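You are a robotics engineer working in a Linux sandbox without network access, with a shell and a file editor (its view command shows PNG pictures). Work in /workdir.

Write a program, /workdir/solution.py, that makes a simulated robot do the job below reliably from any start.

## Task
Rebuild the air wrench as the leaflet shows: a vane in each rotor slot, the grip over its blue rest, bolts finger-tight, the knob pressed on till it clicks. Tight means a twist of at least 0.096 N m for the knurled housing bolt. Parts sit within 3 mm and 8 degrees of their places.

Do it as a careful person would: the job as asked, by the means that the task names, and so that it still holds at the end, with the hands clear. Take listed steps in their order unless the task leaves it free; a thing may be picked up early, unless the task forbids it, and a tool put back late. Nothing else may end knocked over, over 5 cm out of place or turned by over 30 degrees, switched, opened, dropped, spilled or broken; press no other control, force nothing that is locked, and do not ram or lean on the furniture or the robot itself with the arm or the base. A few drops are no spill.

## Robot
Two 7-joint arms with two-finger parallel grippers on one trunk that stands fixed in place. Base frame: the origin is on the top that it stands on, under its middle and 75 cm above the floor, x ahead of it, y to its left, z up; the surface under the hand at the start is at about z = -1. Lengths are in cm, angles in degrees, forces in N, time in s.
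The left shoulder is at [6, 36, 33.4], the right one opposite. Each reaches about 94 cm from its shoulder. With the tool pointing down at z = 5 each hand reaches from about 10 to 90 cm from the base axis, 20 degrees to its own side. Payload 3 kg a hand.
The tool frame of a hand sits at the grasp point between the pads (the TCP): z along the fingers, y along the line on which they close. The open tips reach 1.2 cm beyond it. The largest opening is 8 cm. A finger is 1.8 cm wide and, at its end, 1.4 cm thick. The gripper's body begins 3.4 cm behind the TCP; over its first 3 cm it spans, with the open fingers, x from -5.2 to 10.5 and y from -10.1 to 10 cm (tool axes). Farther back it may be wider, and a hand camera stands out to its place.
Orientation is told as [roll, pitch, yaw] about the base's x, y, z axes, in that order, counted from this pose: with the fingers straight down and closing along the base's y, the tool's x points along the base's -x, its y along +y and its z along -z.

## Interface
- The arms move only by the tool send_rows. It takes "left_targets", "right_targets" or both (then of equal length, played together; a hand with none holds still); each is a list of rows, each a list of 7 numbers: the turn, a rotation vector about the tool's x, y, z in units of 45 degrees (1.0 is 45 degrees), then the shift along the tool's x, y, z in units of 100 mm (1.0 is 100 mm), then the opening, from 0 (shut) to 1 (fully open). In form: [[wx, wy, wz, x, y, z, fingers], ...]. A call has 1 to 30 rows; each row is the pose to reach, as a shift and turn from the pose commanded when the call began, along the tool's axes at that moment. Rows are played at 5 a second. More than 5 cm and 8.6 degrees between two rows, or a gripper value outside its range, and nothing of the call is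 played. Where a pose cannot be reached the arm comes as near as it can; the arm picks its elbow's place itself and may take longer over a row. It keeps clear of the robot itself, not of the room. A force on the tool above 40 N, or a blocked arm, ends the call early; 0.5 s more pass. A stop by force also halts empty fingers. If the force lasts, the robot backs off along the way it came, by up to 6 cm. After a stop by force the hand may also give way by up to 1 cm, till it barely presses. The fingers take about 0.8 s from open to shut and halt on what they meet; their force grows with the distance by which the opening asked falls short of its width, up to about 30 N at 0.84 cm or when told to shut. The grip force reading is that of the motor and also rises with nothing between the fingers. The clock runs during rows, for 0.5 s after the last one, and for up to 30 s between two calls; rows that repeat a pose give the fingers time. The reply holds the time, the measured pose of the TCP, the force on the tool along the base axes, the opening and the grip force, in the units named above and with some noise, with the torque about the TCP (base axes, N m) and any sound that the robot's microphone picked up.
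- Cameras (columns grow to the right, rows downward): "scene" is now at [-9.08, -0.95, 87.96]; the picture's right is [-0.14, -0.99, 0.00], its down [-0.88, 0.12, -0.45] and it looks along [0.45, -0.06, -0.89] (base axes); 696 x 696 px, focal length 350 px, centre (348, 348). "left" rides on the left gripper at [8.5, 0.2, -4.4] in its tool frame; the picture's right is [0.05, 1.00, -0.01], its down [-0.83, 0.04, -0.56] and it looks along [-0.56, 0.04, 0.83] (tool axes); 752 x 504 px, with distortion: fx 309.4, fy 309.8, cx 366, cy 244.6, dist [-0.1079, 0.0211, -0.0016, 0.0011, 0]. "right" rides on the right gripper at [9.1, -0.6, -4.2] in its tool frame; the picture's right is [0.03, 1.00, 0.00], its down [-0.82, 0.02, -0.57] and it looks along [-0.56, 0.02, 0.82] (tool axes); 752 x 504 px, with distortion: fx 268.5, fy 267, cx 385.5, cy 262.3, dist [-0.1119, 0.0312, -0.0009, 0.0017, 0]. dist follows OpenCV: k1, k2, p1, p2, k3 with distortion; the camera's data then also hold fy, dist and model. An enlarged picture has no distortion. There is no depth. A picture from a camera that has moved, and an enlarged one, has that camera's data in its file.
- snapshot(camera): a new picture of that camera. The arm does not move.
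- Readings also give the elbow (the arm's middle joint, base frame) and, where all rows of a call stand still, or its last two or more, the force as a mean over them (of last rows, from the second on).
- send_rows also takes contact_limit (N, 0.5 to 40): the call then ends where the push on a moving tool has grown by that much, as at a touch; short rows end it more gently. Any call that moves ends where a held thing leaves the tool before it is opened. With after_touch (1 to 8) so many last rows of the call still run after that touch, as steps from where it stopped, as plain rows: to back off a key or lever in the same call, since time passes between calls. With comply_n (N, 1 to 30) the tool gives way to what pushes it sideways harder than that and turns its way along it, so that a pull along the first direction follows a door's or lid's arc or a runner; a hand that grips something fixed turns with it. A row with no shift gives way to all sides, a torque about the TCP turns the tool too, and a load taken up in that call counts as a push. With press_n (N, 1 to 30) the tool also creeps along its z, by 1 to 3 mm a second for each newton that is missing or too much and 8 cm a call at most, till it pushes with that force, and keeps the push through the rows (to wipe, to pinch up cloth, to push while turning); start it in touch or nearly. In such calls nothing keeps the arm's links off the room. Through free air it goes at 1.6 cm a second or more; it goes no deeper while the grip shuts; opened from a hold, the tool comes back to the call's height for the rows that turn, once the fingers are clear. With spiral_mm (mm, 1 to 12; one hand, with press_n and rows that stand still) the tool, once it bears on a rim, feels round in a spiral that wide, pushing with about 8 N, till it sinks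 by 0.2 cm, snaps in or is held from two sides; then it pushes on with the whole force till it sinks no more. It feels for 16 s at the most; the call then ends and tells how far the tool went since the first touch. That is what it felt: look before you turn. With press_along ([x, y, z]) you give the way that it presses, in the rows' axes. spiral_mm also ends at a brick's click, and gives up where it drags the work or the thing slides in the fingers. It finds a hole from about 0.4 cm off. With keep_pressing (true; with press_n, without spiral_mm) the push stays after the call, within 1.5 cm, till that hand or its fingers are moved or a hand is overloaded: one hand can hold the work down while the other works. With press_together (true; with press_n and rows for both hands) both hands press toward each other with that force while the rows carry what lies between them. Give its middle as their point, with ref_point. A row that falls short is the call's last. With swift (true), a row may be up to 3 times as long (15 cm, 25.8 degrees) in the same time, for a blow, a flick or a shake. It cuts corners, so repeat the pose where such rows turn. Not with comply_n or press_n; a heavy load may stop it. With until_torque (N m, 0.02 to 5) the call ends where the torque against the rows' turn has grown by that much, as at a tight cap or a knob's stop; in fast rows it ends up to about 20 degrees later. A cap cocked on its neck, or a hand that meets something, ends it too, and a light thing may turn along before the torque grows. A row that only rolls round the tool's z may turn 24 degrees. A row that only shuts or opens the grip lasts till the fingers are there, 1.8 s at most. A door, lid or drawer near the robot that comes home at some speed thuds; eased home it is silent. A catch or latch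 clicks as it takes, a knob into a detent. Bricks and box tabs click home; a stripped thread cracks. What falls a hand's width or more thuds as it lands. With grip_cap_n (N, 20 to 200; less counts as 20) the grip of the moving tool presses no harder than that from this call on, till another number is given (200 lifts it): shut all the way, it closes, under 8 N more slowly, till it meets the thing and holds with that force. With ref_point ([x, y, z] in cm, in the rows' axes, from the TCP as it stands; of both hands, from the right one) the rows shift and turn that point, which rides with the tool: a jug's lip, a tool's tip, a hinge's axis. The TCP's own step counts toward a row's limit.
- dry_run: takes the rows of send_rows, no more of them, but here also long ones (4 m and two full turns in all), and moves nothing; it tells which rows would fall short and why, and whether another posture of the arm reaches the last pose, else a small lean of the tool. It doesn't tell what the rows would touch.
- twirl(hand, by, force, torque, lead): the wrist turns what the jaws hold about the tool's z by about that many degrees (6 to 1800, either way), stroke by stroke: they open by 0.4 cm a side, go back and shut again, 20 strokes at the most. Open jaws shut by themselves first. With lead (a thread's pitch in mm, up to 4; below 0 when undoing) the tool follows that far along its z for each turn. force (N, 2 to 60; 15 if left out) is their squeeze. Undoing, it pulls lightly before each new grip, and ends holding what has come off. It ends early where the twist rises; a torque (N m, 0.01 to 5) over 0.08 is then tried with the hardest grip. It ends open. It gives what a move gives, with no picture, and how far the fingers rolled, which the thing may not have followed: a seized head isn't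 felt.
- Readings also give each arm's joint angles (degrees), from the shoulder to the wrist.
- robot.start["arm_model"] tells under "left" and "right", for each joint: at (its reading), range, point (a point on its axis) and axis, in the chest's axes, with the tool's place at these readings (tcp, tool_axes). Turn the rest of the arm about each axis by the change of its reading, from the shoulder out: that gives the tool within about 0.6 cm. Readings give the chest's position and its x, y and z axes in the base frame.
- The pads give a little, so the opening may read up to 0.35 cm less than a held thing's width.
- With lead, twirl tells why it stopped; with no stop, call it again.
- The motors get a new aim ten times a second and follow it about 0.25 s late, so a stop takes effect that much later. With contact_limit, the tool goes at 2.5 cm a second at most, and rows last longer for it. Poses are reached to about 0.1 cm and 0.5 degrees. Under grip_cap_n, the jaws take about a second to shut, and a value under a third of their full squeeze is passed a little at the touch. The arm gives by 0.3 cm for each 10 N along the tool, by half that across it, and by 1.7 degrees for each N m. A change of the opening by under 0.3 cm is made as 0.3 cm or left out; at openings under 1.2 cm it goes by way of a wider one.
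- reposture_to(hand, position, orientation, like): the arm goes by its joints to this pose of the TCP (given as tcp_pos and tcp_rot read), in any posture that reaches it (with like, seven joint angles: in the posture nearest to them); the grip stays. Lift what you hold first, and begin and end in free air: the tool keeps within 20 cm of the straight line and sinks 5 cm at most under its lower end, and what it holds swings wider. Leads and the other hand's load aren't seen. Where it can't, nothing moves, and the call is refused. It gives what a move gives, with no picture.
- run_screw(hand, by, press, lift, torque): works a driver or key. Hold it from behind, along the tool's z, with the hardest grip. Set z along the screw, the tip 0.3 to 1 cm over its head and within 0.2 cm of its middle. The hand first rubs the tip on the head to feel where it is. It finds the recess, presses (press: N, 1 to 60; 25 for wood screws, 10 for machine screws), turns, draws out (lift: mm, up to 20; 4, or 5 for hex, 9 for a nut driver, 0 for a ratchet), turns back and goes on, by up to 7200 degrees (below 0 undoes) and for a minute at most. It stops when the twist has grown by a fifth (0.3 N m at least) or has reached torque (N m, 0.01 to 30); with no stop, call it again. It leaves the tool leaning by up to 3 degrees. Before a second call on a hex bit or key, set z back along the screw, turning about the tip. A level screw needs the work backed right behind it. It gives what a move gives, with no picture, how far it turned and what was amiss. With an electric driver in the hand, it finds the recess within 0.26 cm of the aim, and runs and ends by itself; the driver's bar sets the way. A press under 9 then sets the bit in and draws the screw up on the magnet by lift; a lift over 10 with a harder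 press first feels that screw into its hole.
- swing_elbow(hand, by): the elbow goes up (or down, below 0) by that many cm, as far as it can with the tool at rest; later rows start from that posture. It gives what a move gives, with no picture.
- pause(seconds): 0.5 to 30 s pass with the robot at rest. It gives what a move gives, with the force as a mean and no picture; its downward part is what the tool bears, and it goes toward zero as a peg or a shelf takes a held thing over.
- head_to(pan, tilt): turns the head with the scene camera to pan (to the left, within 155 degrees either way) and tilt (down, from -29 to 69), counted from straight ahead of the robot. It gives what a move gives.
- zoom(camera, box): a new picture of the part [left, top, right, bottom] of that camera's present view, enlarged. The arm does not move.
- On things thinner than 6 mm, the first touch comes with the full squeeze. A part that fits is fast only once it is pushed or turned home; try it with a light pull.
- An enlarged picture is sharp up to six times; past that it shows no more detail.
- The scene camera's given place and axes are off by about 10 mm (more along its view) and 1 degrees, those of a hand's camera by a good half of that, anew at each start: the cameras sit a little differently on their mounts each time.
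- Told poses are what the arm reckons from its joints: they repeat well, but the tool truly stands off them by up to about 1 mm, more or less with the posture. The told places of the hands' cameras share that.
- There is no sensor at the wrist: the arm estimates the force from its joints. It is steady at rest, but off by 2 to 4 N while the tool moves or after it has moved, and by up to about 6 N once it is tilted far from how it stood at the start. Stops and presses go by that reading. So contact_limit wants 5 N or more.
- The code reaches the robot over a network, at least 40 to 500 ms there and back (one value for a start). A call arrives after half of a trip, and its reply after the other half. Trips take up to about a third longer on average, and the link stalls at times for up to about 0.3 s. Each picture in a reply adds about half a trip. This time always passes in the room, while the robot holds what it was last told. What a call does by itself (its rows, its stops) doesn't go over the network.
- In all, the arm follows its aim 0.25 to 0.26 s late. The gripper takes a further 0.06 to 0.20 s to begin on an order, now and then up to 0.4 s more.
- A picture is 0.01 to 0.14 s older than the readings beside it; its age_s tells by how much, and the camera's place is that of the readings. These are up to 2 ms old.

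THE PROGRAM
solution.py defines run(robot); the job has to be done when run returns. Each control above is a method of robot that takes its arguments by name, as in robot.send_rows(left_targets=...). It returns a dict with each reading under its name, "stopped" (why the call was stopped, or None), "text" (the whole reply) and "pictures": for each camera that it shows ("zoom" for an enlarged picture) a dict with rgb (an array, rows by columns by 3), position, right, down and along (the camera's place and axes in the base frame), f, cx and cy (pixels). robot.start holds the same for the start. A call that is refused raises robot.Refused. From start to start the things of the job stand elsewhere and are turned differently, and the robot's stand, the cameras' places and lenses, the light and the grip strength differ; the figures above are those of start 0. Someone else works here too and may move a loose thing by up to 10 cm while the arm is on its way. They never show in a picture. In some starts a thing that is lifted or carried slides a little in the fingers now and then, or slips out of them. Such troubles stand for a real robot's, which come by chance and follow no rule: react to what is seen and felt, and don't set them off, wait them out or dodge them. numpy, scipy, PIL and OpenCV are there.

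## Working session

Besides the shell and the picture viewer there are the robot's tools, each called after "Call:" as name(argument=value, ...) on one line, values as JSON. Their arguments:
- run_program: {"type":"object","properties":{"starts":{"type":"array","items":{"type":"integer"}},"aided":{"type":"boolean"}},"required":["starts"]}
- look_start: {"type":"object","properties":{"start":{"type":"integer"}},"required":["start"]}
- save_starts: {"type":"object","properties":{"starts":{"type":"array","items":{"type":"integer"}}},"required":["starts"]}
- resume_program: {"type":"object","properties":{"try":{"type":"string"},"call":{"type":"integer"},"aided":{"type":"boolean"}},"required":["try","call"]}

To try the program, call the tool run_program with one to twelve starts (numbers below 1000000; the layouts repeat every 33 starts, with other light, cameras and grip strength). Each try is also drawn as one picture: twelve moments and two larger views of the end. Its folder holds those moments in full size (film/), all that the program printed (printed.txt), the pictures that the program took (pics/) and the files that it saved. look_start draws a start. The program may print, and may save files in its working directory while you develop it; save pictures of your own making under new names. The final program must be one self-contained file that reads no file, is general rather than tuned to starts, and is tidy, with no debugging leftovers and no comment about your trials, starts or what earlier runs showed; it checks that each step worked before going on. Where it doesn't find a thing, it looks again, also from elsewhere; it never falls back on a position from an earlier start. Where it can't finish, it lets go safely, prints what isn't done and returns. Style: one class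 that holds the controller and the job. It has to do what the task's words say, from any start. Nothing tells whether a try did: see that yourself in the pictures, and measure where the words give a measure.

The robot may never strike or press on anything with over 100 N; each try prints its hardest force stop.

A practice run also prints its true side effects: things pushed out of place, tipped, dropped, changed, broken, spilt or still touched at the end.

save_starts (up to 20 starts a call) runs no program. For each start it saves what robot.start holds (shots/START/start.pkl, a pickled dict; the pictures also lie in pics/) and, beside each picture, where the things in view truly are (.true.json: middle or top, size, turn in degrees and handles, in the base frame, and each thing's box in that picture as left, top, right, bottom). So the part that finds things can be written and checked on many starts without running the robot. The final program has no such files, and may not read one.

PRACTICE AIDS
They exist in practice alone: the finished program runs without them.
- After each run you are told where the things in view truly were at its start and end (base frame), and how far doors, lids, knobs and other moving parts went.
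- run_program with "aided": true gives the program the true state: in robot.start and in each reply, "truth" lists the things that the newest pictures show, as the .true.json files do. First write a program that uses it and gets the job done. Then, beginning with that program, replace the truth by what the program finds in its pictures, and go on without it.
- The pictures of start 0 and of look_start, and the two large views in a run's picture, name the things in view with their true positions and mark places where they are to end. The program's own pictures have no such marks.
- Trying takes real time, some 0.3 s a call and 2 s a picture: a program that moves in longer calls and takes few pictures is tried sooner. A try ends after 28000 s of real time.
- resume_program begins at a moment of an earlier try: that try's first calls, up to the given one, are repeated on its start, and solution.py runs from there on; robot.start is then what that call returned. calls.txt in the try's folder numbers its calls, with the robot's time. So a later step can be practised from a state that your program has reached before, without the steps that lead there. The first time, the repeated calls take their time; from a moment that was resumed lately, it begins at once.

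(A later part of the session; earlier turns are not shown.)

```bash
cd /workdir; ls; wc -l src/*.py dev/*.py
```

```text
dev
mont.py
pics
runs
shots
solution.py
src
start0
tab.py
   164 src/a_geometry.py
   205 src/b_parts.py
   377 src/c_vision.py
   337 src/d_robot.py
   281 src/e_job.py
    61 dev/base0.py
    15 dev/build.py
   118 dev/geo.py
    91 dev/hooks.py
    44 dev/lib.py
    14 dev/m1.py
    32 dev/m2.py
    35 dev/m3.py
    18 dev/m4.py
     8 dev/m5.py
    23 dev/m6.py
    12 dev/st.py
    13 dev/t1.py
    27 dev/t2.py
    23 dev/t3.py
     7 dev/t4.py
    11 dev/t5.py
     4 dev/t6.py
    12 dev/tile.py
    11 dev/x1.py
     4 dev/x2.py
    28 dev/x3.py
  1975 total
```

```bash
cd /workdir; cat src/a_geometry.py src/b_parts.py
```

```text
"""Rebuilds the air wrench in the order of its leaflet.

Every part is known by its shape. The shapes are found in the pictures by their edges, picked up
with a grip that suits both the bench and the seat, measured again in the hand by two cameras,
lowered by touch and looked at once more. Lengths are in cm, angles in degrees.
"""
from types import SimpleNamespace as Record

import cv2
import numpy as np
from numpy.linalg import inv, norm
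from scipy.ndimage import gaussian_filter1d, maximum_filter1d
from scipy.optimize import least_squares
from scipy.spatial.transform import Rotation


# ---------------------------------------------------------------- poses

def pose(x=0.0, y=0.0, z=0.0, yaw=0.0, pitch=0.0, roll=0.0):
    T = np.eye(4)
    T[:3, :3] = Rotation.from_euler('xyz', [roll, pitch, yaw], degrees=True).as_matrix()
    T[:3, 3] = x, y, z
    return T


def twist(shift, turn):
    T = pose(*shift)
    T[:3, :3] = Rotation.from_rotvec(np.radians(turn)).as_matrix()
    return T


def turn_of(T):
    return np.degrees(Rotation.from_matrix(T[..., :3, :3]).as_rotvec())


def yaw_of(T):
    return np.degrees(np.arctan2(T[..., 1, 0] - T[..., 0, 1], T[..., 0, 0] + T[..., 1, 1]))


def lean_of(T):
    return np.degrees(np.arccos(np.clip(T[..., 2, 2], -1, 1)))


def wrap(angle, period=360):
    return (angle + period / 2) % period - period / 2


def raised(T, height):
    T = T.copy()
    T[..., 2, 3] += height
    return T


def between(A, B, share):
    step = inv(A) @ B
    return A @ twist(share * step[:3, 3], share * turn_of(step))


def apply(T, points):
    points = np.asarray(points, float)
    if T.ndim == 2:
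        return points @ T[:3, :3].T + T[:3, 3]
    return points @ T[:, :3, :3].transpose(0, 2, 1) + T[:, None, :3, 3]


def unit(v):
    return v / (norm(v, axis=-1, keepdims=True) + 1e-12)


def polar(radius, angle):
    return radius * np.cos(np.radians(angle)), radius * np.sin(np.radians(angle))


# ---------------------------------------------------------------- shapes
# A shape tells which points lie in it and lists its edges as rows of point, direction and
# radius. A row with a radius lies on an axis and stands for the outline of the drum around it.

def circle(radius, z, at=(0, 0)):
    x, y = polar(1, np.linspace(0, 360, int(20 + 18 * radius), endpoint=False))
    return np.c_[at[0] + radius * x, at[1] + radius * y, z + 0 * x, -y, x, 0 * x, 0 * x]


def line(a, b, radius=0.0, spacing=0.35):
    a, b = np.array(a, float), np.array(b, float)
    count = int(1.5 + norm(b - a) / spacing)
    points = a + (np.arange(count)[:, None] + 0.5) / count * (b - a)
    return np.c_[points, np.tile([*unit(b - a), radius], (count, 1))]


def lathe(*profile, at=(0, 0)):
    """A turned shape, from (radius, z) pairs that run upward."""
    radii, heights = np.array(profile, float).T
    edges = [circle(r, z, at) for r, z in profile]
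    for (r, low), (r_next, high) in zip(profile, profile[1:]):
        if r == r_next:
            edges += [line((*at, low), (*at, high), side * r, 0.15) for side in (-1, 1)]

    def has(P):
        return (P[:, 0] - at[0]) ** 2 + (P[:, 1] - at[1]) ** 2 < np.interp(P[:, 2], heights, radii, 0, 0) ** 2
    return Record(has=has, edges=np.vstack(edges))


def prism(outline, low, high, frame=np.eye(4), spacing=0.35):
    outline = np.array(outline, float)
    corner, grain = outline.min(0) - 0.1, np.ptp(outline, axis=0).max() / 1500
    stencil = np.zeros(((outline.max(0) + 0.1 - corner) / grain).astype(int)[::-1], np.uint8)
    cv2.fillPoly(stencil, [((outline - corner) / grain).astype(np.int32)], 1)
    edges = np.vstack([line(*ends, spacing=spacing) for a, b in zip(outline, np.roll(outline, -1, 0))
                       for ends in (((*a, low), (*b, low)), ((*a, high), (*b, high)), ((*a, low), (*a, high)))])
    edges[:, :6] = np.c_[apply(frame, edges[:, :3]), edges[:, 3:6] @ frame[:3, :3].T]

    def has(P):
        P = apply(inv(frame), P)
        u, v = np.clip((P[:, :2] - corner) / grain, 0, np.array(stencil.shape[::-1]) - 1).astype(int).T
        return (stencil[v, u] > 0) & (P[:, 2] >= low) & (P[:, 2] <= high)
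    return Record(has=has, edges=edges)


def box(x0, x1, y0, y1, z0, z1, spacing=0.35):
    return prism([(x0, y0), (x1, y0), (x1, y1), (x0, y1)], z0, z1, spacing=spacing)


def solid(add=(), cut=(), paint=(), rough=()):
    """Joins shapes. Painted lines count as edges; rough shapes take up room but give no edges."""
    corners = np.vstack([s.edges[:, :3] for s in (*add, *rough)])
    low, high = corners.min(0) - 0.2, corners.max(0) + 0.2

    def has(points):
        inside = ((points > low) & (points < high)).all(-1)
        P = points[inside]
        filled = np.any([s.has(P) for s in (*add, *rough)], 0)
        for s in cut:
            filled &= ~s.has(P)
        inside[inside] = filled
        return inside

    edges = np.vstack([np.zeros((0, 7))] + [s.edges for s in (*add, *cut)])
    a = unit(np.cross(edges[:, 3:6], (0.31, 0.17, 0.93)))
    b = np.cross(edges[:, 3:6], a)
    x, y = polar(0.02, np.arange(0, 360, 10)[:, None, None])
    filled = has(edges[:, :3] + x * a + y * b).mean(0)
    sharp = (filled > 0.1) & (filled < 0.92) & (abs(filled - 0.5) > 0.07)
    grid = np.stack(np.meshgrid(*(np.arange(p, q, 0.17) for p, q in zip(low, high))), -1)
    full = has(grid)
    skin = full & ~np.all([np.roll(full, s, axis) for s in (-1, 1) for axis in range(3)], 0)
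    return Record(has=has, edges=np.vstack([edges[sharp | (edges[:, 6] != 0)], *paint]),
                  skin=np.vstack([grid[skin], edges[sharp, :3]]))


def seen_edges(shape, T, eye, hiders=(), every=1):
    """The edge points of a shape at T that can be seen from the eye, with their directions."""
    edges = shape.edges[::every]
    own_eye = apply(inv(T), eye)
    out = unit(np.cross(edges[:, 3:6], own_eye - edges[:, :3])) * np.sign(edges[:, 6:])
    P = edges[:, :3] + abs(edges[:, 6:]) * out
    seen = (edges[:, 6] == 0) | (shape.has(P - 0.02 * out) & ~shape.has(P + 0.02 * out))
    steps = np.r_[0.04, 0.08, np.arange(0.13, 2, 0.1), np.arange(2, 13, 0.25)][:, None, None]
    seen &= ~shape.has(P + steps * unit(own_eye - P)).any(0)
    P, directions = apply(T, P[seen]), edges[seen, 3:6] @ T[:3, :3].T
    for other in hiders:
        Q, other_eye = apply(inv(other.pose), P), apply(inv(other.pose), eye)
        seen = ~other.kind.shape.has(Q + steps[4:] * unit(other_eye - Q)).any(0)
        P, directions = P[seen], directions[seen]
    return P, directions


# ---------------------------------------------------------------- the parts

def chamfered(radius, low, high, chamfer, at=(0, 0)):
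    ends = radius - chamfer
    return lathe((ends, low), (radius, low + abs(chamfer)), (radius, high - abs(chamfer)), (ends, high), at=at)


def drum(radius, low, high, at=(0, 0)):
    return lathe((radius, low), (radius, high), at=at)


def ring(radius, z):
    return circle(radius, z)[::2, :3]


def lying(radius, length):
    return pose(-length / 2, 0, radius, pitch=90)


def kind(name, shape, colours, period=0, rests=(), roughness=0.0):
    """period: the turn after which the part looks the same again, 0 if it is round."""
    return Record(name=name, shape=shape, colours=colours, period=period, rests=[np.eye(4), *rests],
                  roughness=roughness, height=shape.skin[:, 2].max())


PIN_AT = (2.42, 0)
BOLTS_AT = [polar(3.555, a) for a in (0, 120, 240)]
LOBES = [polar(4.25 if abs(a) < 5 else 3.41, a + third)
         for third in (0, 120, 240) for a in (-4.4, 4.4, 22.2, 41, 60, 79, 97.8)]
SLOTTED = [apply(pose(yaw=a), (x, y, 0))[:2] for a in range(0, 360, 60)
           for x, y in [(1.988, -0.218), (0.862, -0.218), (0.862, 0.218), (1.988, 0.218), polar(2, 22), polar(2, 38)]]
NOSE_HEIGHT = 6.07
HOLDER_HEIGHT = 3.1

NOSE = kind('nose', solid(
    [prism(LOBES, -1.1, 0)],
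    [drum(2.85, -0.3, 0), drum(1.42, -1.1, -0.3), drum(0.7, -4, -1.1), drum(0.207, -1.1, -0.3, PIN_AT),
     *(drum(0.29, -1.1, 0, at) for at in BOLTS_AT)],
    rough=[drum(2.6, -5.3, -1.1), box(-14.6, 5.2, -5.2, 5.2, -6.07, -5.2), box(-2.5, 2.5, -4.3, 4.3, -5.3, -2.5),
           box(-13.2, -10.8, -1.7, 1.7, -5.3, 2), *(drum(0.7, -5.3, -4.8, (x, y)) for x in (-13.4, 4) for y in (-4, 4))]),
    dict(steel=ring(2.2, -0.3), blue=[(x, y, -5.3) for x in (-9.5, -8, -6.5) for y in (-3.5, 0, 3.5)]), period=360)
NOSE.rests = [pose(z=NOSE_HEIGHT)]

PIN = kind('pin', solid([chamfered(0.2, 0, 6.6, 0.1)]), {}, rests=[lying(0.2, 6.6)])
BEARING = kind('bearing', solid([chamfered(1.4, 0, 0.8, 0.083)], [chamfered(0.6, 0, 0.8, -0.083)],
                                paint=[circle(0.87, 0.81), circle(1.136, 0.81)]),
               dict(red=ring(1, 0.8), steel=ring(0.3, 0.8)))
FRONT = kind('front plate', solid([drum(2.8, 0, 0.8)], [drum(0.636, 0, 0.8), drum(0.22, 0, 0.8, PIN_AT)]),
             dict(yellow=ring(1.8, 0.8)), period=360)
ROTOR = kind('rotor', solid([prism(SLOTTED, 2.15, 6.45), chamfered(0.585, 0, 8.05, 0.18)]),
             dict(steel=ring(1.5, 6.45)), period=60, rests=[lying(2, 8.05) @ pose(yaw=a) for a in (0, 30)])
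CYLINDER = kind('cylinder', solid([drum(2.8, 0, 4.4)], [drum(2.27, 0, 4.4, (-0.22, 0)), drum(0.224, 0, 4.4, PIN_AT)]),
                dict(dark=ring(1.5, 4.4)), period=360, rests=[lying(2.8, 4.4)])
VANE = kind('vane', solid([box(-0.5, 0.5, -0.125, 0.125, 0, 4.3, spacing=0.18)]),
            dict(red=[(x, 0, z) for x in (-0.25, 0, 0.25) for z in (3.6, 4.1)]), period=180,
            rests=[pose(0, 2.15, 0.125, roll=90)])
REAR = kind('rear plate', solid(
    [drum(2.8, 0, 0.8), drum(1.85, 0.8, 1.6)],
    [lathe((1.42, 0.8), (1.42, 1.5), (1.52, 1.6)), drum(0.636, 0, 0.8), drum(0.221, 0, 0.8, PIN_AT)]),
    dict(steel=ring(2.3, 0.8)), period=360)
HOUSING = kind('housing', solid(
    [prism(LOBES, 0, 6.6)], [drum(2.83, 0, 6.6), *(drum(0.275, 0, 6.6, at) for at in BOLTS_AT)],
    rough=[box(-6.3, -3.3, -1.5, 1.5, 1, 5.3), box(-14, -6.3, -1.8, 1.8, 1.9, 5.4), box(-16.6, -14, -0.7, 0.7, 2.9, 4.3)]),
    dict(teal=ring(3.1, 6.6), dark=[(x, 0, 4.2) for x in (-8, -9.5, -11, -12.5)]), period=360)
HOUSING.rests = [pose(z=0.3, pitch=-5)]
COVER = kind('cover', solid(
    [prism(LOBES, 0, 0.6), lathe((1.3, 0.6), (1.3, 1.5), (1.2, 1.6)), lathe((0.4, 1.6), (0.4, 2.45), (0.285, 2.6))],
    [drum(0.289, 0, 0.6, at) for at in BOLTS_AT]), dict(dark=ring(2.6, 0.6)), period=120)
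BOLT = kind('bolt', solid([chamfered(0.24, 0, 8.4, 0.1), drum(0.67, 8.3, 9.8)]), {}, rests=[pose(-4.9, 0, 0.24, pitch=87)])
KNOB = kind('knob', solid([lathe((1.173, 0), (1.173, 1.43), (1.03, 1.6))]), dict(red=[*ring(0.7, 1.6), *ring(0.2, 1.6)]),
            rests=[lying(1.2, 1.6)], roughness=0.2)
VANE.rests[0] = pose(z=0.55)
THIN = PIN, BOLT, VANE
KEYED = FRONT, REAR, CYLINDER, ROTOR

BASE_PLATES = kind('base plates', solid(
    rough=[box(-4, 15.9, y, y + 20, -1, 0.1) for y in (-46, 26)],
    paint=[line((15.9, 26 * side, 0), (x, y * side, 0)) for side in (-1, 1) for x, y in ((0, 26), (15.9, 40))]), {})


# ---------------------------------------------------------------- the hands and their grips
# A hand's frame has z up the wrist, the fingers closing along y and the camera on the side of -x.

TOOL_AXES = np.array([-1, 1, -1])
FINGER = kind('finger', solid(rough=[prism([(0, -1.2), (1.45, -1.2), (1.6, 0.6), (2.7, 2.6), (2.7, 3.4), (0, 3.4)],
                                           -0.92, 0.92, pose(yaw=90, roll=90))]), {})
PALM = kind('palm', solid(rough=[
    prism([(-2, 3.4), (2, 3.4), (3.2, 6.4), (3.2, 10.5), (-3.2, 10.5), (-3.2, 6.4)], -10.3, 10.3, pose(roll=90)),
    box(2, 5.3, -1.8, 1.8, 3.9, 10)]), {})


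def thinned(points, grain):
    """One point for each cell of that size: the lowest."""
    points = points[np.argsort(points[:, 2])]
    return points[np.unique((points / grain).round(), axis=0, return_index=True)[1]]


def lattice(xs, ys, zs):
    return np.stack(np.meshgrid(xs, ys, zs), -1).reshape(-1, 3)


FINGER_POINTS = np.array([(x, y, z) for x in np.linspace(-0.9, 0.9, 7) for z in np.arange(-1.2, 3.4, 0.4)
                          for y in np.linspace(0, np.interp(z, (-1.2, 0.6, 2.6), (1.45, 1.6, 2.7)), 6)])
PALM_POINTS = np.vstack([thinned(PALM.shape.skin[PALM.shape.skin[:, 2] < 9.5], 0.6),
                         lattice(np.arange(-11.8, -7, 0.6), np.arange(-3, 3.1, 0.6), (3.4, 6, 9)),
                         *(circle(5.8, z)[::4, :3] for z in range(10, 34, 3))])
SLIDES = sorted(lattice((0, -0.6, 0.6), (0, -0.6, 0.6, -1.2, 1.2, -1.8), np.arange(-45, 46, 9)),
                key=lambda slide: norm(slide / (0.7, 0.9, 14)))


def finger_points(gap):
    one = FINGER_POINTS + (0, gap / 2, 0)
    return np.vstack([one, one * (1, -1, 1)])


def grip(at, width, bite, yaws=None, cost=0.0):
    """A pinch about a point of the part, which lies `bite` above the fingertips."""
    return Record(at=at, width=width, bite=bite, yaws=yaws, cost=cost, opening=max(width + 0.9, 1.4))


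def handling(kind, drop, *grips):
    """drop: from how high over its seat the part may be let go."""
    kind.drop, kind.grips = drop, grips


handling(PIN, 0.2, grip((0, 0, 4.6), 0.4, 1.0), grip((0, 0, 5.95), 0.4, 0.75, cost=1))
handling(BEARING, 0.66, grip((0, 0, 0.62), 2.8, 0.17))
handling(FRONT, 0.7, grip((0, 0, 0.55), 5.6, 0.25))
handling(ROTOR, 0.3, grip((0, 0, 5.6), 4, 0.8), grip((0, 0, 7.5), 1.17, 0.7, cost=0.5),
         grip((0, 0, 4.3), 4, 0.8, cost=0.5), grip((0, 0, 1.0), 1.17, 0.7, cost=1))
handling(CYLINDER, 0.3, grip((0, 0, 3.6), 5.6, 0.8))
handling(VANE, 3.2, *(grip((x, 0, 3.85), 0.25, 0.45, (0, 180)) for x in (-0.4, 0.4)),
         grip((0, 0, 3.9), 1, 0.1, (90, 270), cost=4))
handling(REAR, 0.3, grip((0, 0, 1.27), 3.7, 0.33), grip((0, 0, 0.52), 5.6, 0.28, cost=0.3))
handling(HOUSING, 0.2, grip((-4.9, 0, 4.4), 3, 0.9, (180,)), grip((-4.9, 0, 4.4), 3, 0.9, (0,), cost=6))
handling(COVER, 0.1, grip((0, 0, 1.2), 2.6, 0.4))
handling(BOLT, 2.0, grip((0, 0, 9.15), 1.38, 0.6))
handling(KNOB, 0.5, grip((0, 0, 1.0), 2.35, 0.6))


def holds(part):
    """All ways in which a hand fits on the part, as poses of the hand in the part's frame."""
    level = 0 if lean_of(part.pose) < 20 else np.degrees(np.arctan2(part.pose[2, 1], part.pose[2, 0]))
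    ways = []
    for g in part.kind.grips:
        bulk = np.vstack([finger_points(g.width + 0.3), PALM_POINTS[::3] - (0, 0, 0.3)])
        for tilt in (0, 10, -10, 20, -20, 30, -30, 45, -45, 55, -55, 70, -70, 90, -90, 110, -110):
            to_corner = -0.4 * np.sign(tilt) if g.bite < 0.35 and abs(tilt) < 60 else 0
            for yaw in g.yaws or level + np.arange(0, 360, 10):
                T = pose(*g.at, yaw, tilt) @ pose(to_corner, 0, 1.2 - g.bite)
                if not part.kind.shape.has(apply(T, bulk)).any():
                    ways.append(Record(grip=g, tilt=tilt, yaw=yaw, pose=T))
    return ways


def standoff(grasp):
    return raised(grasp @ pose(z=4), 2)


def wrist_state(hand, H):
    """How far the wrist is from the shoulder, and the yaw that the last joint has in mid-range."""
    up = H[..., :3, 2]
    flange = H[..., :3, 3] + 21 * up - hand.shoulder
    wrist = flange - 8.8 * unit(flange - (flange * up).sum(-1, keepdims=True) * up)
    return norm(wrist, axis=-1), np.degrees(np.arctan2(flange[..., 1], flange[..., 0])) - 45 * hand.side


def strain(hand, H):
    """How awkward poses are for an arm; infinite where they are out of its reach."""
    span, easy_yaw = wrist_state(hand, H)
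    swing = abs(wrap(yaw_of(H) - easy_yaw))
    cost = (swing / 135) ** 4 + (span - np.clip(span, 28, 64)) ** 2 / 25 + (lean_of(H) / 28) ** 2
    room = norm((H[..., :3, 3] + 24 * H[..., :3, 2] - hand.shoulder * (1, -1, 1))[..., :2], axis=-1)
    cost += np.maximum(27 - room, 0) / 3
    return np.where((span > 22.3) & (span < 70.5) & (swing < 156) & (room > 16), cost, np.inf)


# ---------------------------------------------------------------- heights over the bench

MAP_CORNER, MAP_CELL, MAP_SIZE = np.array([-20, -90]), 0.15, (720, 1200)
MARGINS = 0, 0.4, 0.9, 1.6
WALL = 99


def map_cells(points):
    cells = np.clip((points[..., :2] - MAP_CORNER) / MAP_CELL, 0, np.array(MAP_SIZE) - 1).astype(int)
    return cells[..., 0], cells[..., 1]


def stamp(heights, points):
    np.maximum.at(heights, map_cells(points), points[:, 2])


def shortfall(heights, poses, points):
    """By how much each pose has to rise before all its points are above the map."""
    P = apply(poses, points)
    return (heights[map_cells(P)] - P[..., 2]).max(-1)


def hand_shortfalls(relief, poses, gap):
    """The same for a whole hand: with no margin to the sides, a small one and a wide one."""
    return np.array([np.maximum(shortfall(relief[k], poses, finger_points(gap)),
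                                shortfall(relief[k + 1], poses, PALM_POINTS) + 0.2 + 0.3 * k) for k in range(3)])
```

```bash
cd /workdir; cat src/c_vision.py
```

```text
# ---------------------------------------------------------------- pictures
# A view stands at told.pose @ mount.pose: where the robot says, mended by the calibration.

def make_view(rgb, f, centre, told, mount):
    pixels = rgb[::5, ::5].reshape(-1, 3) + 6.0
    grey = np.median(pixels[np.argsort(np.ptp(pixels, axis=1) / pixels.max(1))[:len(pixels) * 2 // 3]], 0)
    return Record(rgb=rgb, tone=20 * np.sqrt(rgb.astype(np.float32) + 8), f=f, centre=np.array(centre),
                  told=Record(pose=told), mount=mount, grey=grey)


def camera_pose(picture):
    T = pose(*picture['position'])
    T[:3, :3] = Rotation.from_matrix(np.array([picture[k] for k in ('right', 'down', 'along')]).T).as_matrix()
    return T


def eye_of(view):
    return view.told.pose @ view.mount.pose


def project(view, points):
    q = apply(inv(eye_of(view)), points)
    return view.f * q[..., :2] / np.maximum(q[..., 2:], 0.1) + view.centre


def on_plane(view, pixels, z):
    C = eye_of(view)
    rays = np.c_[(pixels - view.centre) / view.f, np.ones(len(pixels))] @ C[:3, :3].T
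    return C[:3, 3] + rays * (z - C[2, 3]) / rays[:, 2:]


def sample(image, pixels, how=cv2.INTER_LINEAR):
    return cv2.remap(image, pixels.astype(np.float32), None, how)


def stitch(tiles, f=1500):
    spans = np.array([(np.array([[0, 0], t.rgb.shape[1::-1]]) - t.centre) / t.f for t in tiles]) * f
    centre = -spans.min((0, 1))
    size = tuple(int(n) - 2 for n in spans.max((0, 1)) + centre)
    total = weight = 0
    for t in tiles:
        warp = np.c_[np.eye(2) * f / t.f, centre - t.centre * f / t.f]
        fade = np.outer(*(np.bartlett(n + 2)[1:-1] for n in t.rgb.shape[:2])).astype(np.float32)
        total = total + cv2.warpAffine(t.rgb * fade[..., None], warp, size)
        weight = weight + cv2.warpAffine(fade, warp, size)
    rgb = (total / (weight[..., None] + 1e-12)).round().astype(np.uint8)
    return make_view(rgb, f, centre, tiles[0].told.pose, tiles[0].mount)


def is_colour(rgb, grey, name):
    """Which pixels have the named colour, judged against the grey of the bench."""
    hue, saturation, value = cv2.split(cv2.cvtColor(((rgb + 6.0) / grey).astype(np.float32), cv2.COLOR_RGB2HSV))
    if name == 'dark':
        return (value < 0.72) & (saturation < 0.4)
    if name == 'steel':
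        return saturation < 0.3
    usual, spread = dict(red=(7, 23), yellow=(43, 21), wood=(38, 30), teal=(186, 22), blue=(214, 22))[name]
    return (abs(wrap(hue - usual)) < spread) & (saturation > (0.17 if name == 'wood' else 0.27))


def colour_share(views, kind, T):
    shares = [is_colour(sample(view.rgb, project(view, apply(T, points))[None]), view.grey, name).mean()
              for view in views for name, points in kind.colours.items()]
    return float(np.mean(shares or 1))


def edge_profiles(view, P, directions, reach, by_colour):
    """Looks across each model edge and rates the picture's edges that lie within reach of it."""
    C = eye_of(view)
    uv = project(view, P)
    inside = ((uv > 4) & (uv < np.array(view.rgb.shape[1::-1]) - 5)).all(1)
    if inside.sum() < 3:
        return None
    P, uv = P[inside], uv[inside]
    scale = view.f / ((P - C[:3, 3]) @ C[:3, 2])
    along = (project(view, P + 0.01 * directions[inside]) - uv) / 0.01
    length = np.minimum(norm(along, axis=1) / scale, 1)
    along = unit(along)
    across = along[:, ::-1] * (-1, 1)
    span = max(reach * scale.mean(), 2.0)
    step = max(0.25, span / 60)
    offsets = np.arange(-span - 7, span + 7, step)
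    pixels = uv[:, None] + across[:, None] * offsets[:, None]
    strips = np.array([sample(view.tone, pixels + k * along[:, None], cv2.INTER_CUBIC) for k in range(-2, 3)])
    if by_colour:
        grey = unit(np.sqrt(view.grey))
        strips = 0.7 * (strips - (strips @ grey)[..., None] * grey)
    sharp, soft = (norm(gaussian_filter1d(strips.mean(0), blur / step, axis=1, order=1, mode='nearest'), axis=2) / step
                   for blur in (0.9, 3))
    slope = 1.6 * np.maximum(sharp - soft, 0)
    askew = norm(gaussian_filter1d(strips[3:].sum(0) - strips[:2].sum(0), 0.9 / step, axis=1), axis=2) / 6
    rating = slope ** 2 / (slope ** 2 + 12 * askew ** 2 + 9)
    rating[:, 1:-1] *= (sharp[:, 1:-1] > sharp[:, :-2]) & (sharp[:, 1:-1] >= sharp[:, 2:])
    rating[:, abs(offsets) > span + 3] = 0
    best = np.argsort(-rating, axis=1)[:, :8]
    pull = np.c_[across, -(across * (uv - view.centre)).sum(1) / view.f] * scale[:, None] @ C[:3, :3].T
    return Record(points=P, pull=pull, offsets=offsets[best], rating=np.take_along_axis(rating, best, 1),
                  length=length, span=np.full(len(P), span))


def loose(owner, shift, turn, about=None):
    """Lets fit() move a pose by about this much, along and about the axes of a given frame."""
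    spread = np.r_[np.broadcast_to(shift, 3), np.broadcast_to(turn, 3)] + 1e-5
    return Record(owner=owner, spread=spread, frame=np.eye(4) if about is None else inv(owner.pose) @ about)


def fit(views, parts, freedoms, reach, hiders=()):
    """Moves the freed poses until the parts' edges lie on the pictures' edges.

    Leaves with each part its support: the share of its edges that is borne out, in all and by each picture.
    """
    stiffness = np.concatenate([f.spread for f in freedoms]) ** -2.0
    moved = np.zeros(len(stiffness))
    edges = {}
    for span in [*np.geomspace(reach, 0.03, max(2, int(np.log2(reach / 0.03)) + 1)), 0.03]:
        strips, rows, owners = [], [], []
        for part in parts:
            part.support, part.supports = 0.0, np.zeros(len(views))
        for number, view in enumerate(views):
            C = eye_of(view)
            for index, part in enumerate(parts):
                if (id(view), index) not in edges or any(f.owner is part for f in freedoms):
                    others = [h for h in hiders if h is not part]
                    edges[id(view), index] = seen_edges(part.kind.shape, part.pose, C[:3, 3], others)
                P, directions = edges[id(view), index]
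                bare = P[:, 2] > part.buried
                strip = edge_profiles(view, P[bare], directions[bare], max(span, part.kind.roughness), part.kind is VANE)
                if strip is None:
                    continue
                J = np.zeros((len(strip.points), len(stiffness)))
                for k, f in enumerate(freedoms):
                    if any(f.owner is o for o in (part, view.told, view.mount)):
                        W = (C if f.owner is view.mount else f.owner.pose) @ f.frame
                        lever = np.radians(np.cross(strip.points - W[:3, 3], strip.pull))
                        sign = 1 if f.owner is part else -1
                        J[:, 6 * k:6 * k + 6] = sign * np.c_[strip.pull @ W[:3, :3], lever @ W[:3, :3]]
                strips.append(strip)
                rows.append(J)
                owners.append(np.full(len(J), index * len(views) + number))
        if not strips:
            return
        J, owners = np.vstack(rows), np.concatenate(owners)
        offsets, rating, length, spans = (np.concatenate([getattr(s, k) for s in strips])
                                          for k in ('offsets', 'rating', 'length', 'span'))
        step = np.zeros(len(stiffness))
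        for narrowing in np.geomspace(0.7, 0.17, 20):
            width = np.maximum(spans * narrowing, 0.8)
            miss = offsets - (J @ step)[:, None]
            odds = rating * np.exp(-0.5 * (miss / width[:, None]) ** 2)
            total = odds.sum(1)
            weight = length * total / (total + 0.3) / (1 + width ** 2)
            miss = (odds * miss).sum(1) / (total + 1e-9)
            step += np.linalg.solve(J.T @ (J * weight[:, None]) + np.diag(stiffness),
                                    J.T @ (weight * miss) - stiffness * (moved + step))
        moved += step
        for f, s in zip(freedoms, step.reshape(-1, 6)):
            f.owner.pose = f.owner.pose @ f.frame @ twist(s[:3], s[3:]) @ inv(f.frame)
        borne, shown = (np.bincount(owners, w, len(parts) * len(views)).reshape(len(parts), -1)
                        for w in (length * odds.max(1), length))
        for part, some, all_ in zip(parts, borne, shown):
            part.support, part.supports = some.sum() / (all_.sum() + 3), some / (all_ + 3)


def best_fit(views, part, starts, freedom, hiders):
    """Fits a part from several starts, and from more of them the less the pictures bear it out."""
    best = 0.0, part.pose
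    for count, part.pose in enumerate(starts):
        fit(views, [part], [freedom], 0.4, hiders)
        best = max(best, (part.support + 0.05 * (count == 0), part.pose), key=lambda b: b[0])
        if count >= 4 and best[0] > 0.5 - 0.003 * count:
            break
    part.pose = best[1]
    fit(views, [part], [freedom], 0.1, hiders)
    if part.kind in KEYED and lean_of(part.pose) < 45:
        best = part.support, part.pose
        find_turn(views, part)
        fit(views, [part], [freedom], 0.1, hiders)
        part.support, part.pose = max(best, (part.support - 0.005, part.pose), key=lambda b: b[0])


def find_turn(views, part):
    """Turns a round part about its axis to where its holes or slots show."""
    P, directions = seen_edges(part.kind.shape, np.eye(4), np.array([0, 0, 60.0]))
    telling = abs((unit(P * (1, 1, 0)) * directions).sum(1)) > 0.3
    telling &= P[:, 2] > P[telling, 2].max() - 0.05
    turns = np.array([part.pose @ pose(yaw=a) for a in np.arange(-part.kind.period / 2, part.kind.period / 2, 0.5)])
    P, Q = apply(turns, P[telling]), apply(turns, P[telling] + 0.01 * directions[telling])
    score = 0
    for view in views:
        uv = project(view, P)
        across = unit(project(view, Q) - uv)[..., ::-1] * (-1, 1)
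        across *= max(1.0, 0.04 * view.f / norm(eye_of(view)[:3, 3] - part.pose[:3, 3]))
        tone = cv2.GaussianBlur(view.tone, (0, 0), 1)
        contrast = norm(sample(tone, uv + across) - sample(tone, uv - across), axis=2)
        score = score + (contrast / (contrast + 15)).mean(1)
    part.pose = turns[np.argmax(score)]


def edge_rays(view, mask, z, cell):
    """The rays to the edges within a mask, and the planes through the eye in which those edges lie."""
    C = eye_of(view)
    zoom = min(1.0, 1.3 * (C[2, 3] - z) / view.f / cell)
    tone = cv2.GaussianBlur(cv2.resize(view.tone, None, fx=zoom, fy=zoom, interpolation=cv2.INTER_AREA), (0, 0), 0.7)
    gx, gy = (cv2.Scharr(tone, cv2.CV_32F, *order).astype(np.int16) for order in ((1, 0), (0, 1)))
    mask = cv2.resize(mask.astype(np.uint8), tone.shape[1::-1], interpolation=cv2.INTER_NEAREST)
    v, u = np.nonzero(cv2.Canny(gx, gy, 90, 170, L2gradient=True) * mask)
    channel = np.hypot(gx[v, u], gy[v, u]).argmax(1)
    across = unit(np.c_[gx[v, u, channel], gy[v, u, channel]].astype(float))
    xy = ((np.c_[u, v] + 0.5) / zoom - 0.5 - view.centre) / view.f
    planes = (unit(np.c_[across, -(across * xy).sum(1)]) @ C[:3, :3].T).astype(np.float32)
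    rays = np.c_[xy, np.ones(len(xy))] @ C[:3, :3].T
    return Record(eye=C[:3, 3], planes=planes, slopes=rays[:, :2] / np.minimum(rays[:, 2:], -0.2))


def vote(views, masks, kind, poses, cell, buried):
    """Lets the edges within the masks vote for where on the bench each of the poses may stand."""
    z = poses[0][2, 3]
    sights = [edge_rays(view, mask, z, cell) for view, mask in zip(views, masks)]
    ground = np.vstack([s.eye[:2] + s.slopes * (z - s.eye[2]) for s in sights])
    if len(ground) < 10:
        return []
    corner = ground.min(0) - 15
    size = ((ground.max(0) + 15 - corner) / cell).astype(int)
    found = []
    for T in poses:
        T, tally = pose(*-T[:2, 3]) @ T, 0
        for s in sights:
            eye = s.eye - (*np.median(ground, 0), 0)
            P, directions = seen_edges(kind.shape, T, eye, every=1 + len(kind.shape.edges) // 300)
            P, directions = P[P[:, 2] > buried], directions[P[:, 2] > buried]
            slant = norm(np.cross(directions, unit(eye - P)), axis=1)
            i, j = np.nonzero(abs(s.planes @ (directions / slant[:, None]).T.astype(np.float32)) < 0.16)
            cells = ((s.eye[:2] + s.slopes[i] * (P[j, 2:] - s.eye[2]) - P[j, :2] - corner) / cell).astype(int)
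            on_grid = ((cells >= 0) & (cells < size)).all(1)
            tally = tally + np.bincount(np.ravel_multi_index(cells[on_grid].T, size), slant[j[on_grid]] / slant.sum(), size.prod())
        tally = cv2.GaussianBlur(tally.reshape(size).astype(np.float32), (5, 5), 0.8)
        for _ in range(min(3 + 250 // len(poses), 60)):
            _, score, _, (b, a) = cv2.minMaxLoc(tally)
            found.append((score, pose(*(corner + cell * np.array([a + 0.5, b + 0.5]))) @ T))
            cv2.circle(tally, (b, a), int(0.8 / cell), 0, -1)
    return sorted(found, key=lambda f: -f[0])


def make_part(kind, T):
    return Record(kind=kind, pose=T, buried=-np.inf, support=0.0, score=0.0)


def middle(part):
    return apply(part.pose, (0, 0, part.kind.height / 2))


def settle_on_bench(views, part, reach, play=0.05):
    """Fits a part that rests on the bench, or in a holder on it."""
    lean = 6 if part.kind is HOUSING else 3 if part.kind in THIN or lean_of(part.pose) > 45 else 0.5
    frame = pose(*middle(part))
    spread = (1, 1, 0.2 if part.kind is HOUSING else play), (lean, lean, 10)
    fit(views, [part], [loose(part, *spread, frame)], reach)
    if part.kind in KEYED:
        if lean_of(part.pose) < 45:
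            find_turn(views, part)
        else:
            fit(views, [part], [loose(part, 0.05, (0.5, 0.5, 20))], 0.4)
        fit(views, [part], [loose(part, *spread, frame)], 0.15)


def all_turns(kind, rests, bench):
    poses = []
    for rest in rests:
        if lean_of(rest) > 45:
            yaws = range(0, 360, 4 if kind in THIN else 6)
        elif kind in (FRONT, REAR, CYLINDER):
            yaws = range(0, 360, 45 if kind is CYLINDER else 360)
        else:
            yaws = range(0, kind.period or 1, 12 if kind in (VANE, ROTOR) else 6)
        poses += [pose(z=bench, yaw=a) @ rest for a in yaws]
    return poses


def search(views, masks, kind, poses, cell, tries, buried=-np.inf, play=0.05):
    """The likeliest places of a kind of part within the masks, the best first."""
    seeds, found = [], []
    for _, T in vote(views, masks, kind, poses, cell, buried):
        if any(norm(T[:3, 3] - S[:3, 3]) < 0.6 and norm(T[:3, 2] - S[:3, 2]) < 0.3
               and (kind not in (NOSE, HOUSING, VANE) or norm(T[:3, 0] - S[:3, 0]) < 0.5) for S in seeds):
            continue
        if colour_share(views, kind, T) > 0.3:
            seeds.append(T)
        if len(seeds) == tries:
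            break
    for T in seeds:
        part = make_part(kind, T)
        part.buried = buried
        settle_on_bench(views, part, max(2 * cell, 0.25), play)
        part.score = part.supports.prod() ** (1 / len(views)) * colour_share(views, kind, part.pose)
        found.append(part)
    distinct = []
    for part in sorted(found, key=lambda p: -p.score):
        if all(norm(middle(part) - middle(other)) > 1.5 for other in distinct):
            distinct.append(part)
    return distinct


def patch(view, points):
    """The part of a picture that the hull of the points covers."""
    mask = np.zeros(view.rgb.shape[:2], np.uint8)
    cv2.fillConvexPoly(mask, cv2.convexHull(np.clip(project(view, points), -9e3, 9e3).astype(np.int32)), 1)
    return mask > 0


def outline(view, part):
    """The part of a picture that a part covers."""
    mask = np.zeros(view.rgb.shape[:2], np.uint8)
    u, v = np.clip(project(view, apply(part.pose, part.kind.shape.skin)), 0, np.array(mask.shape[::-1]) - 1).T
    mask[v.astype(int), u.astype(int)] = 1
    return grow(mask, 0.25 * view.f / norm(eye_of(view)[:3, 3] - middle(part))) > 0


def grow(image, radius):
    size = 2 * int(round(radius)) + 1
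    return cv2.dilate(image, cv2.getStructuringElement(cv2.MORPH_ELLIPSE, (size, size)))


def find_parts(views, masks, wanted, bench, holder_yaw=None):
    """Finds the wanted kinds, the plainest first, so that their edges cannot mislead later on."""
    found = []
    per_cm = views[0].f / (eye_of(views[0])[2, 3] - bench)
    reds = [grow(is_colour(view.rgb, view.grey, 'red').astype(np.uint8), 0.4 * per_cm) > 0 for view in views]
    for kind in (HOUSING, COVER, CYLINDER, FRONT, REAR, BEARING, KNOB, ROTOR, VANE, BOLT, PIN):
        count = sum(k is kind for k in wanted)
        for rests in (kind.rests[:1], kind.rests[1:]):
            if not count or not rests or (holder_yaw is not None and lean_of(rests[0]) > 45):
                continue
            zones = [mask & red for mask, red in zip(masks, reds)] if kind in (VANE, KNOB, BEARING) else masks
            buried = bench + HOLDER_HEIGHT if kind in THIN and lean_of(rests[0]) < 45 else -np.inf
            poses, tries = all_turns(kind, rests, bench), 8 + 3 * count
            if kind is VANE and holder_yaw is not None:
                poses = [T for T in poses if abs(wrap(yaw_of(T) - holder_yaw, 180)) > 75]
            for part in search(views, zones, kind, poses, max(0.08, 2 / per_cm), tries, buried)[:count]:
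                if part.score > (0.24 if len(views) > 1 else 0.29):
                    found.append(part)
                    masks = [mask & ~outline(view, part) for view, mask in zip(views, masks)]
                    count -= 1
    return found


def find_leaflet(view, bench):
    """The corners of the standing leaflet, from the long bright edge on which it stands."""
    x, y = np.meshgrid(np.arange(-16, 14, 0.2), np.arange(-55, 55, 0.25), indexing='ij')
    light = cv2.GaussianBlur(view.tone.mean(2), (0, 0), 1.5)
    best = 0, None
    for yaw in np.arange(-30, 30, 0.4):
        T = pose(54, 0, bench, yaw)
        flat = sample(light, project(view, apply(T, np.stack([x, y, 0 * x], -1))))
        rise = np.minimum(flat[3:-1], flat[4:]) - flat[:-4]
        rise = np.where(rise > 14, np.minimum(rise, 60), -250)
        total = np.cumsum(rise, 1)
        run = total - np.minimum.accumulate(total, 1)
        row, end = np.unravel_index(run.argmax(), run.shape)
        start = total[row, :end + 1].argmin()
        if 30 < y[0, end] - y[0, start] < 55 and run[row, end] > best[0]:
            best = run[row, end], apply(T, [(x[row, 0] + back, side, up) for back, up in ((-0.5, 0), (10.3, 30), (22, 0))
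                                            for side in (y[0, start] - 1, y[0, end] + 1)])
    return best[1]


def find_wood(view, mask, bench):
    """Points that cover the wooden holders: as high over each spot as their outline allows."""
    wood = cv2.morphologyEx((is_colour(cv2.blur(view.rgb, (3, 3)), view.grey, 'wood') & mask).astype(np.uint8),
                            cv2.MORPH_OPEN, np.ones((3, 3)))
    wood = cv2.morphologyEx(wood, cv2.MORPH_CLOSE, np.ones((21, 21)))
    wood = cv2.morphologyEx(wood, cv2.MORPH_OPEN, np.ones((17, 17)))
    grid = np.stack(np.meshgrid(np.arange(0, 70, 0.15), np.arange(-60, 60, 0.15), bench), -1)[:, :, 0]
    levels = np.linspace(0.7, HOLDER_HEIGHT, 5)
    filled = np.cumprod([sample(wood, project(view, grid + (0, 0, z))) for z in levels], 0).sum(0).astype(int)
    return grid[filled > 0] + np.outer(levels[np.minimum(filled[filled > 0], 4)], (0, 0, 1))
```

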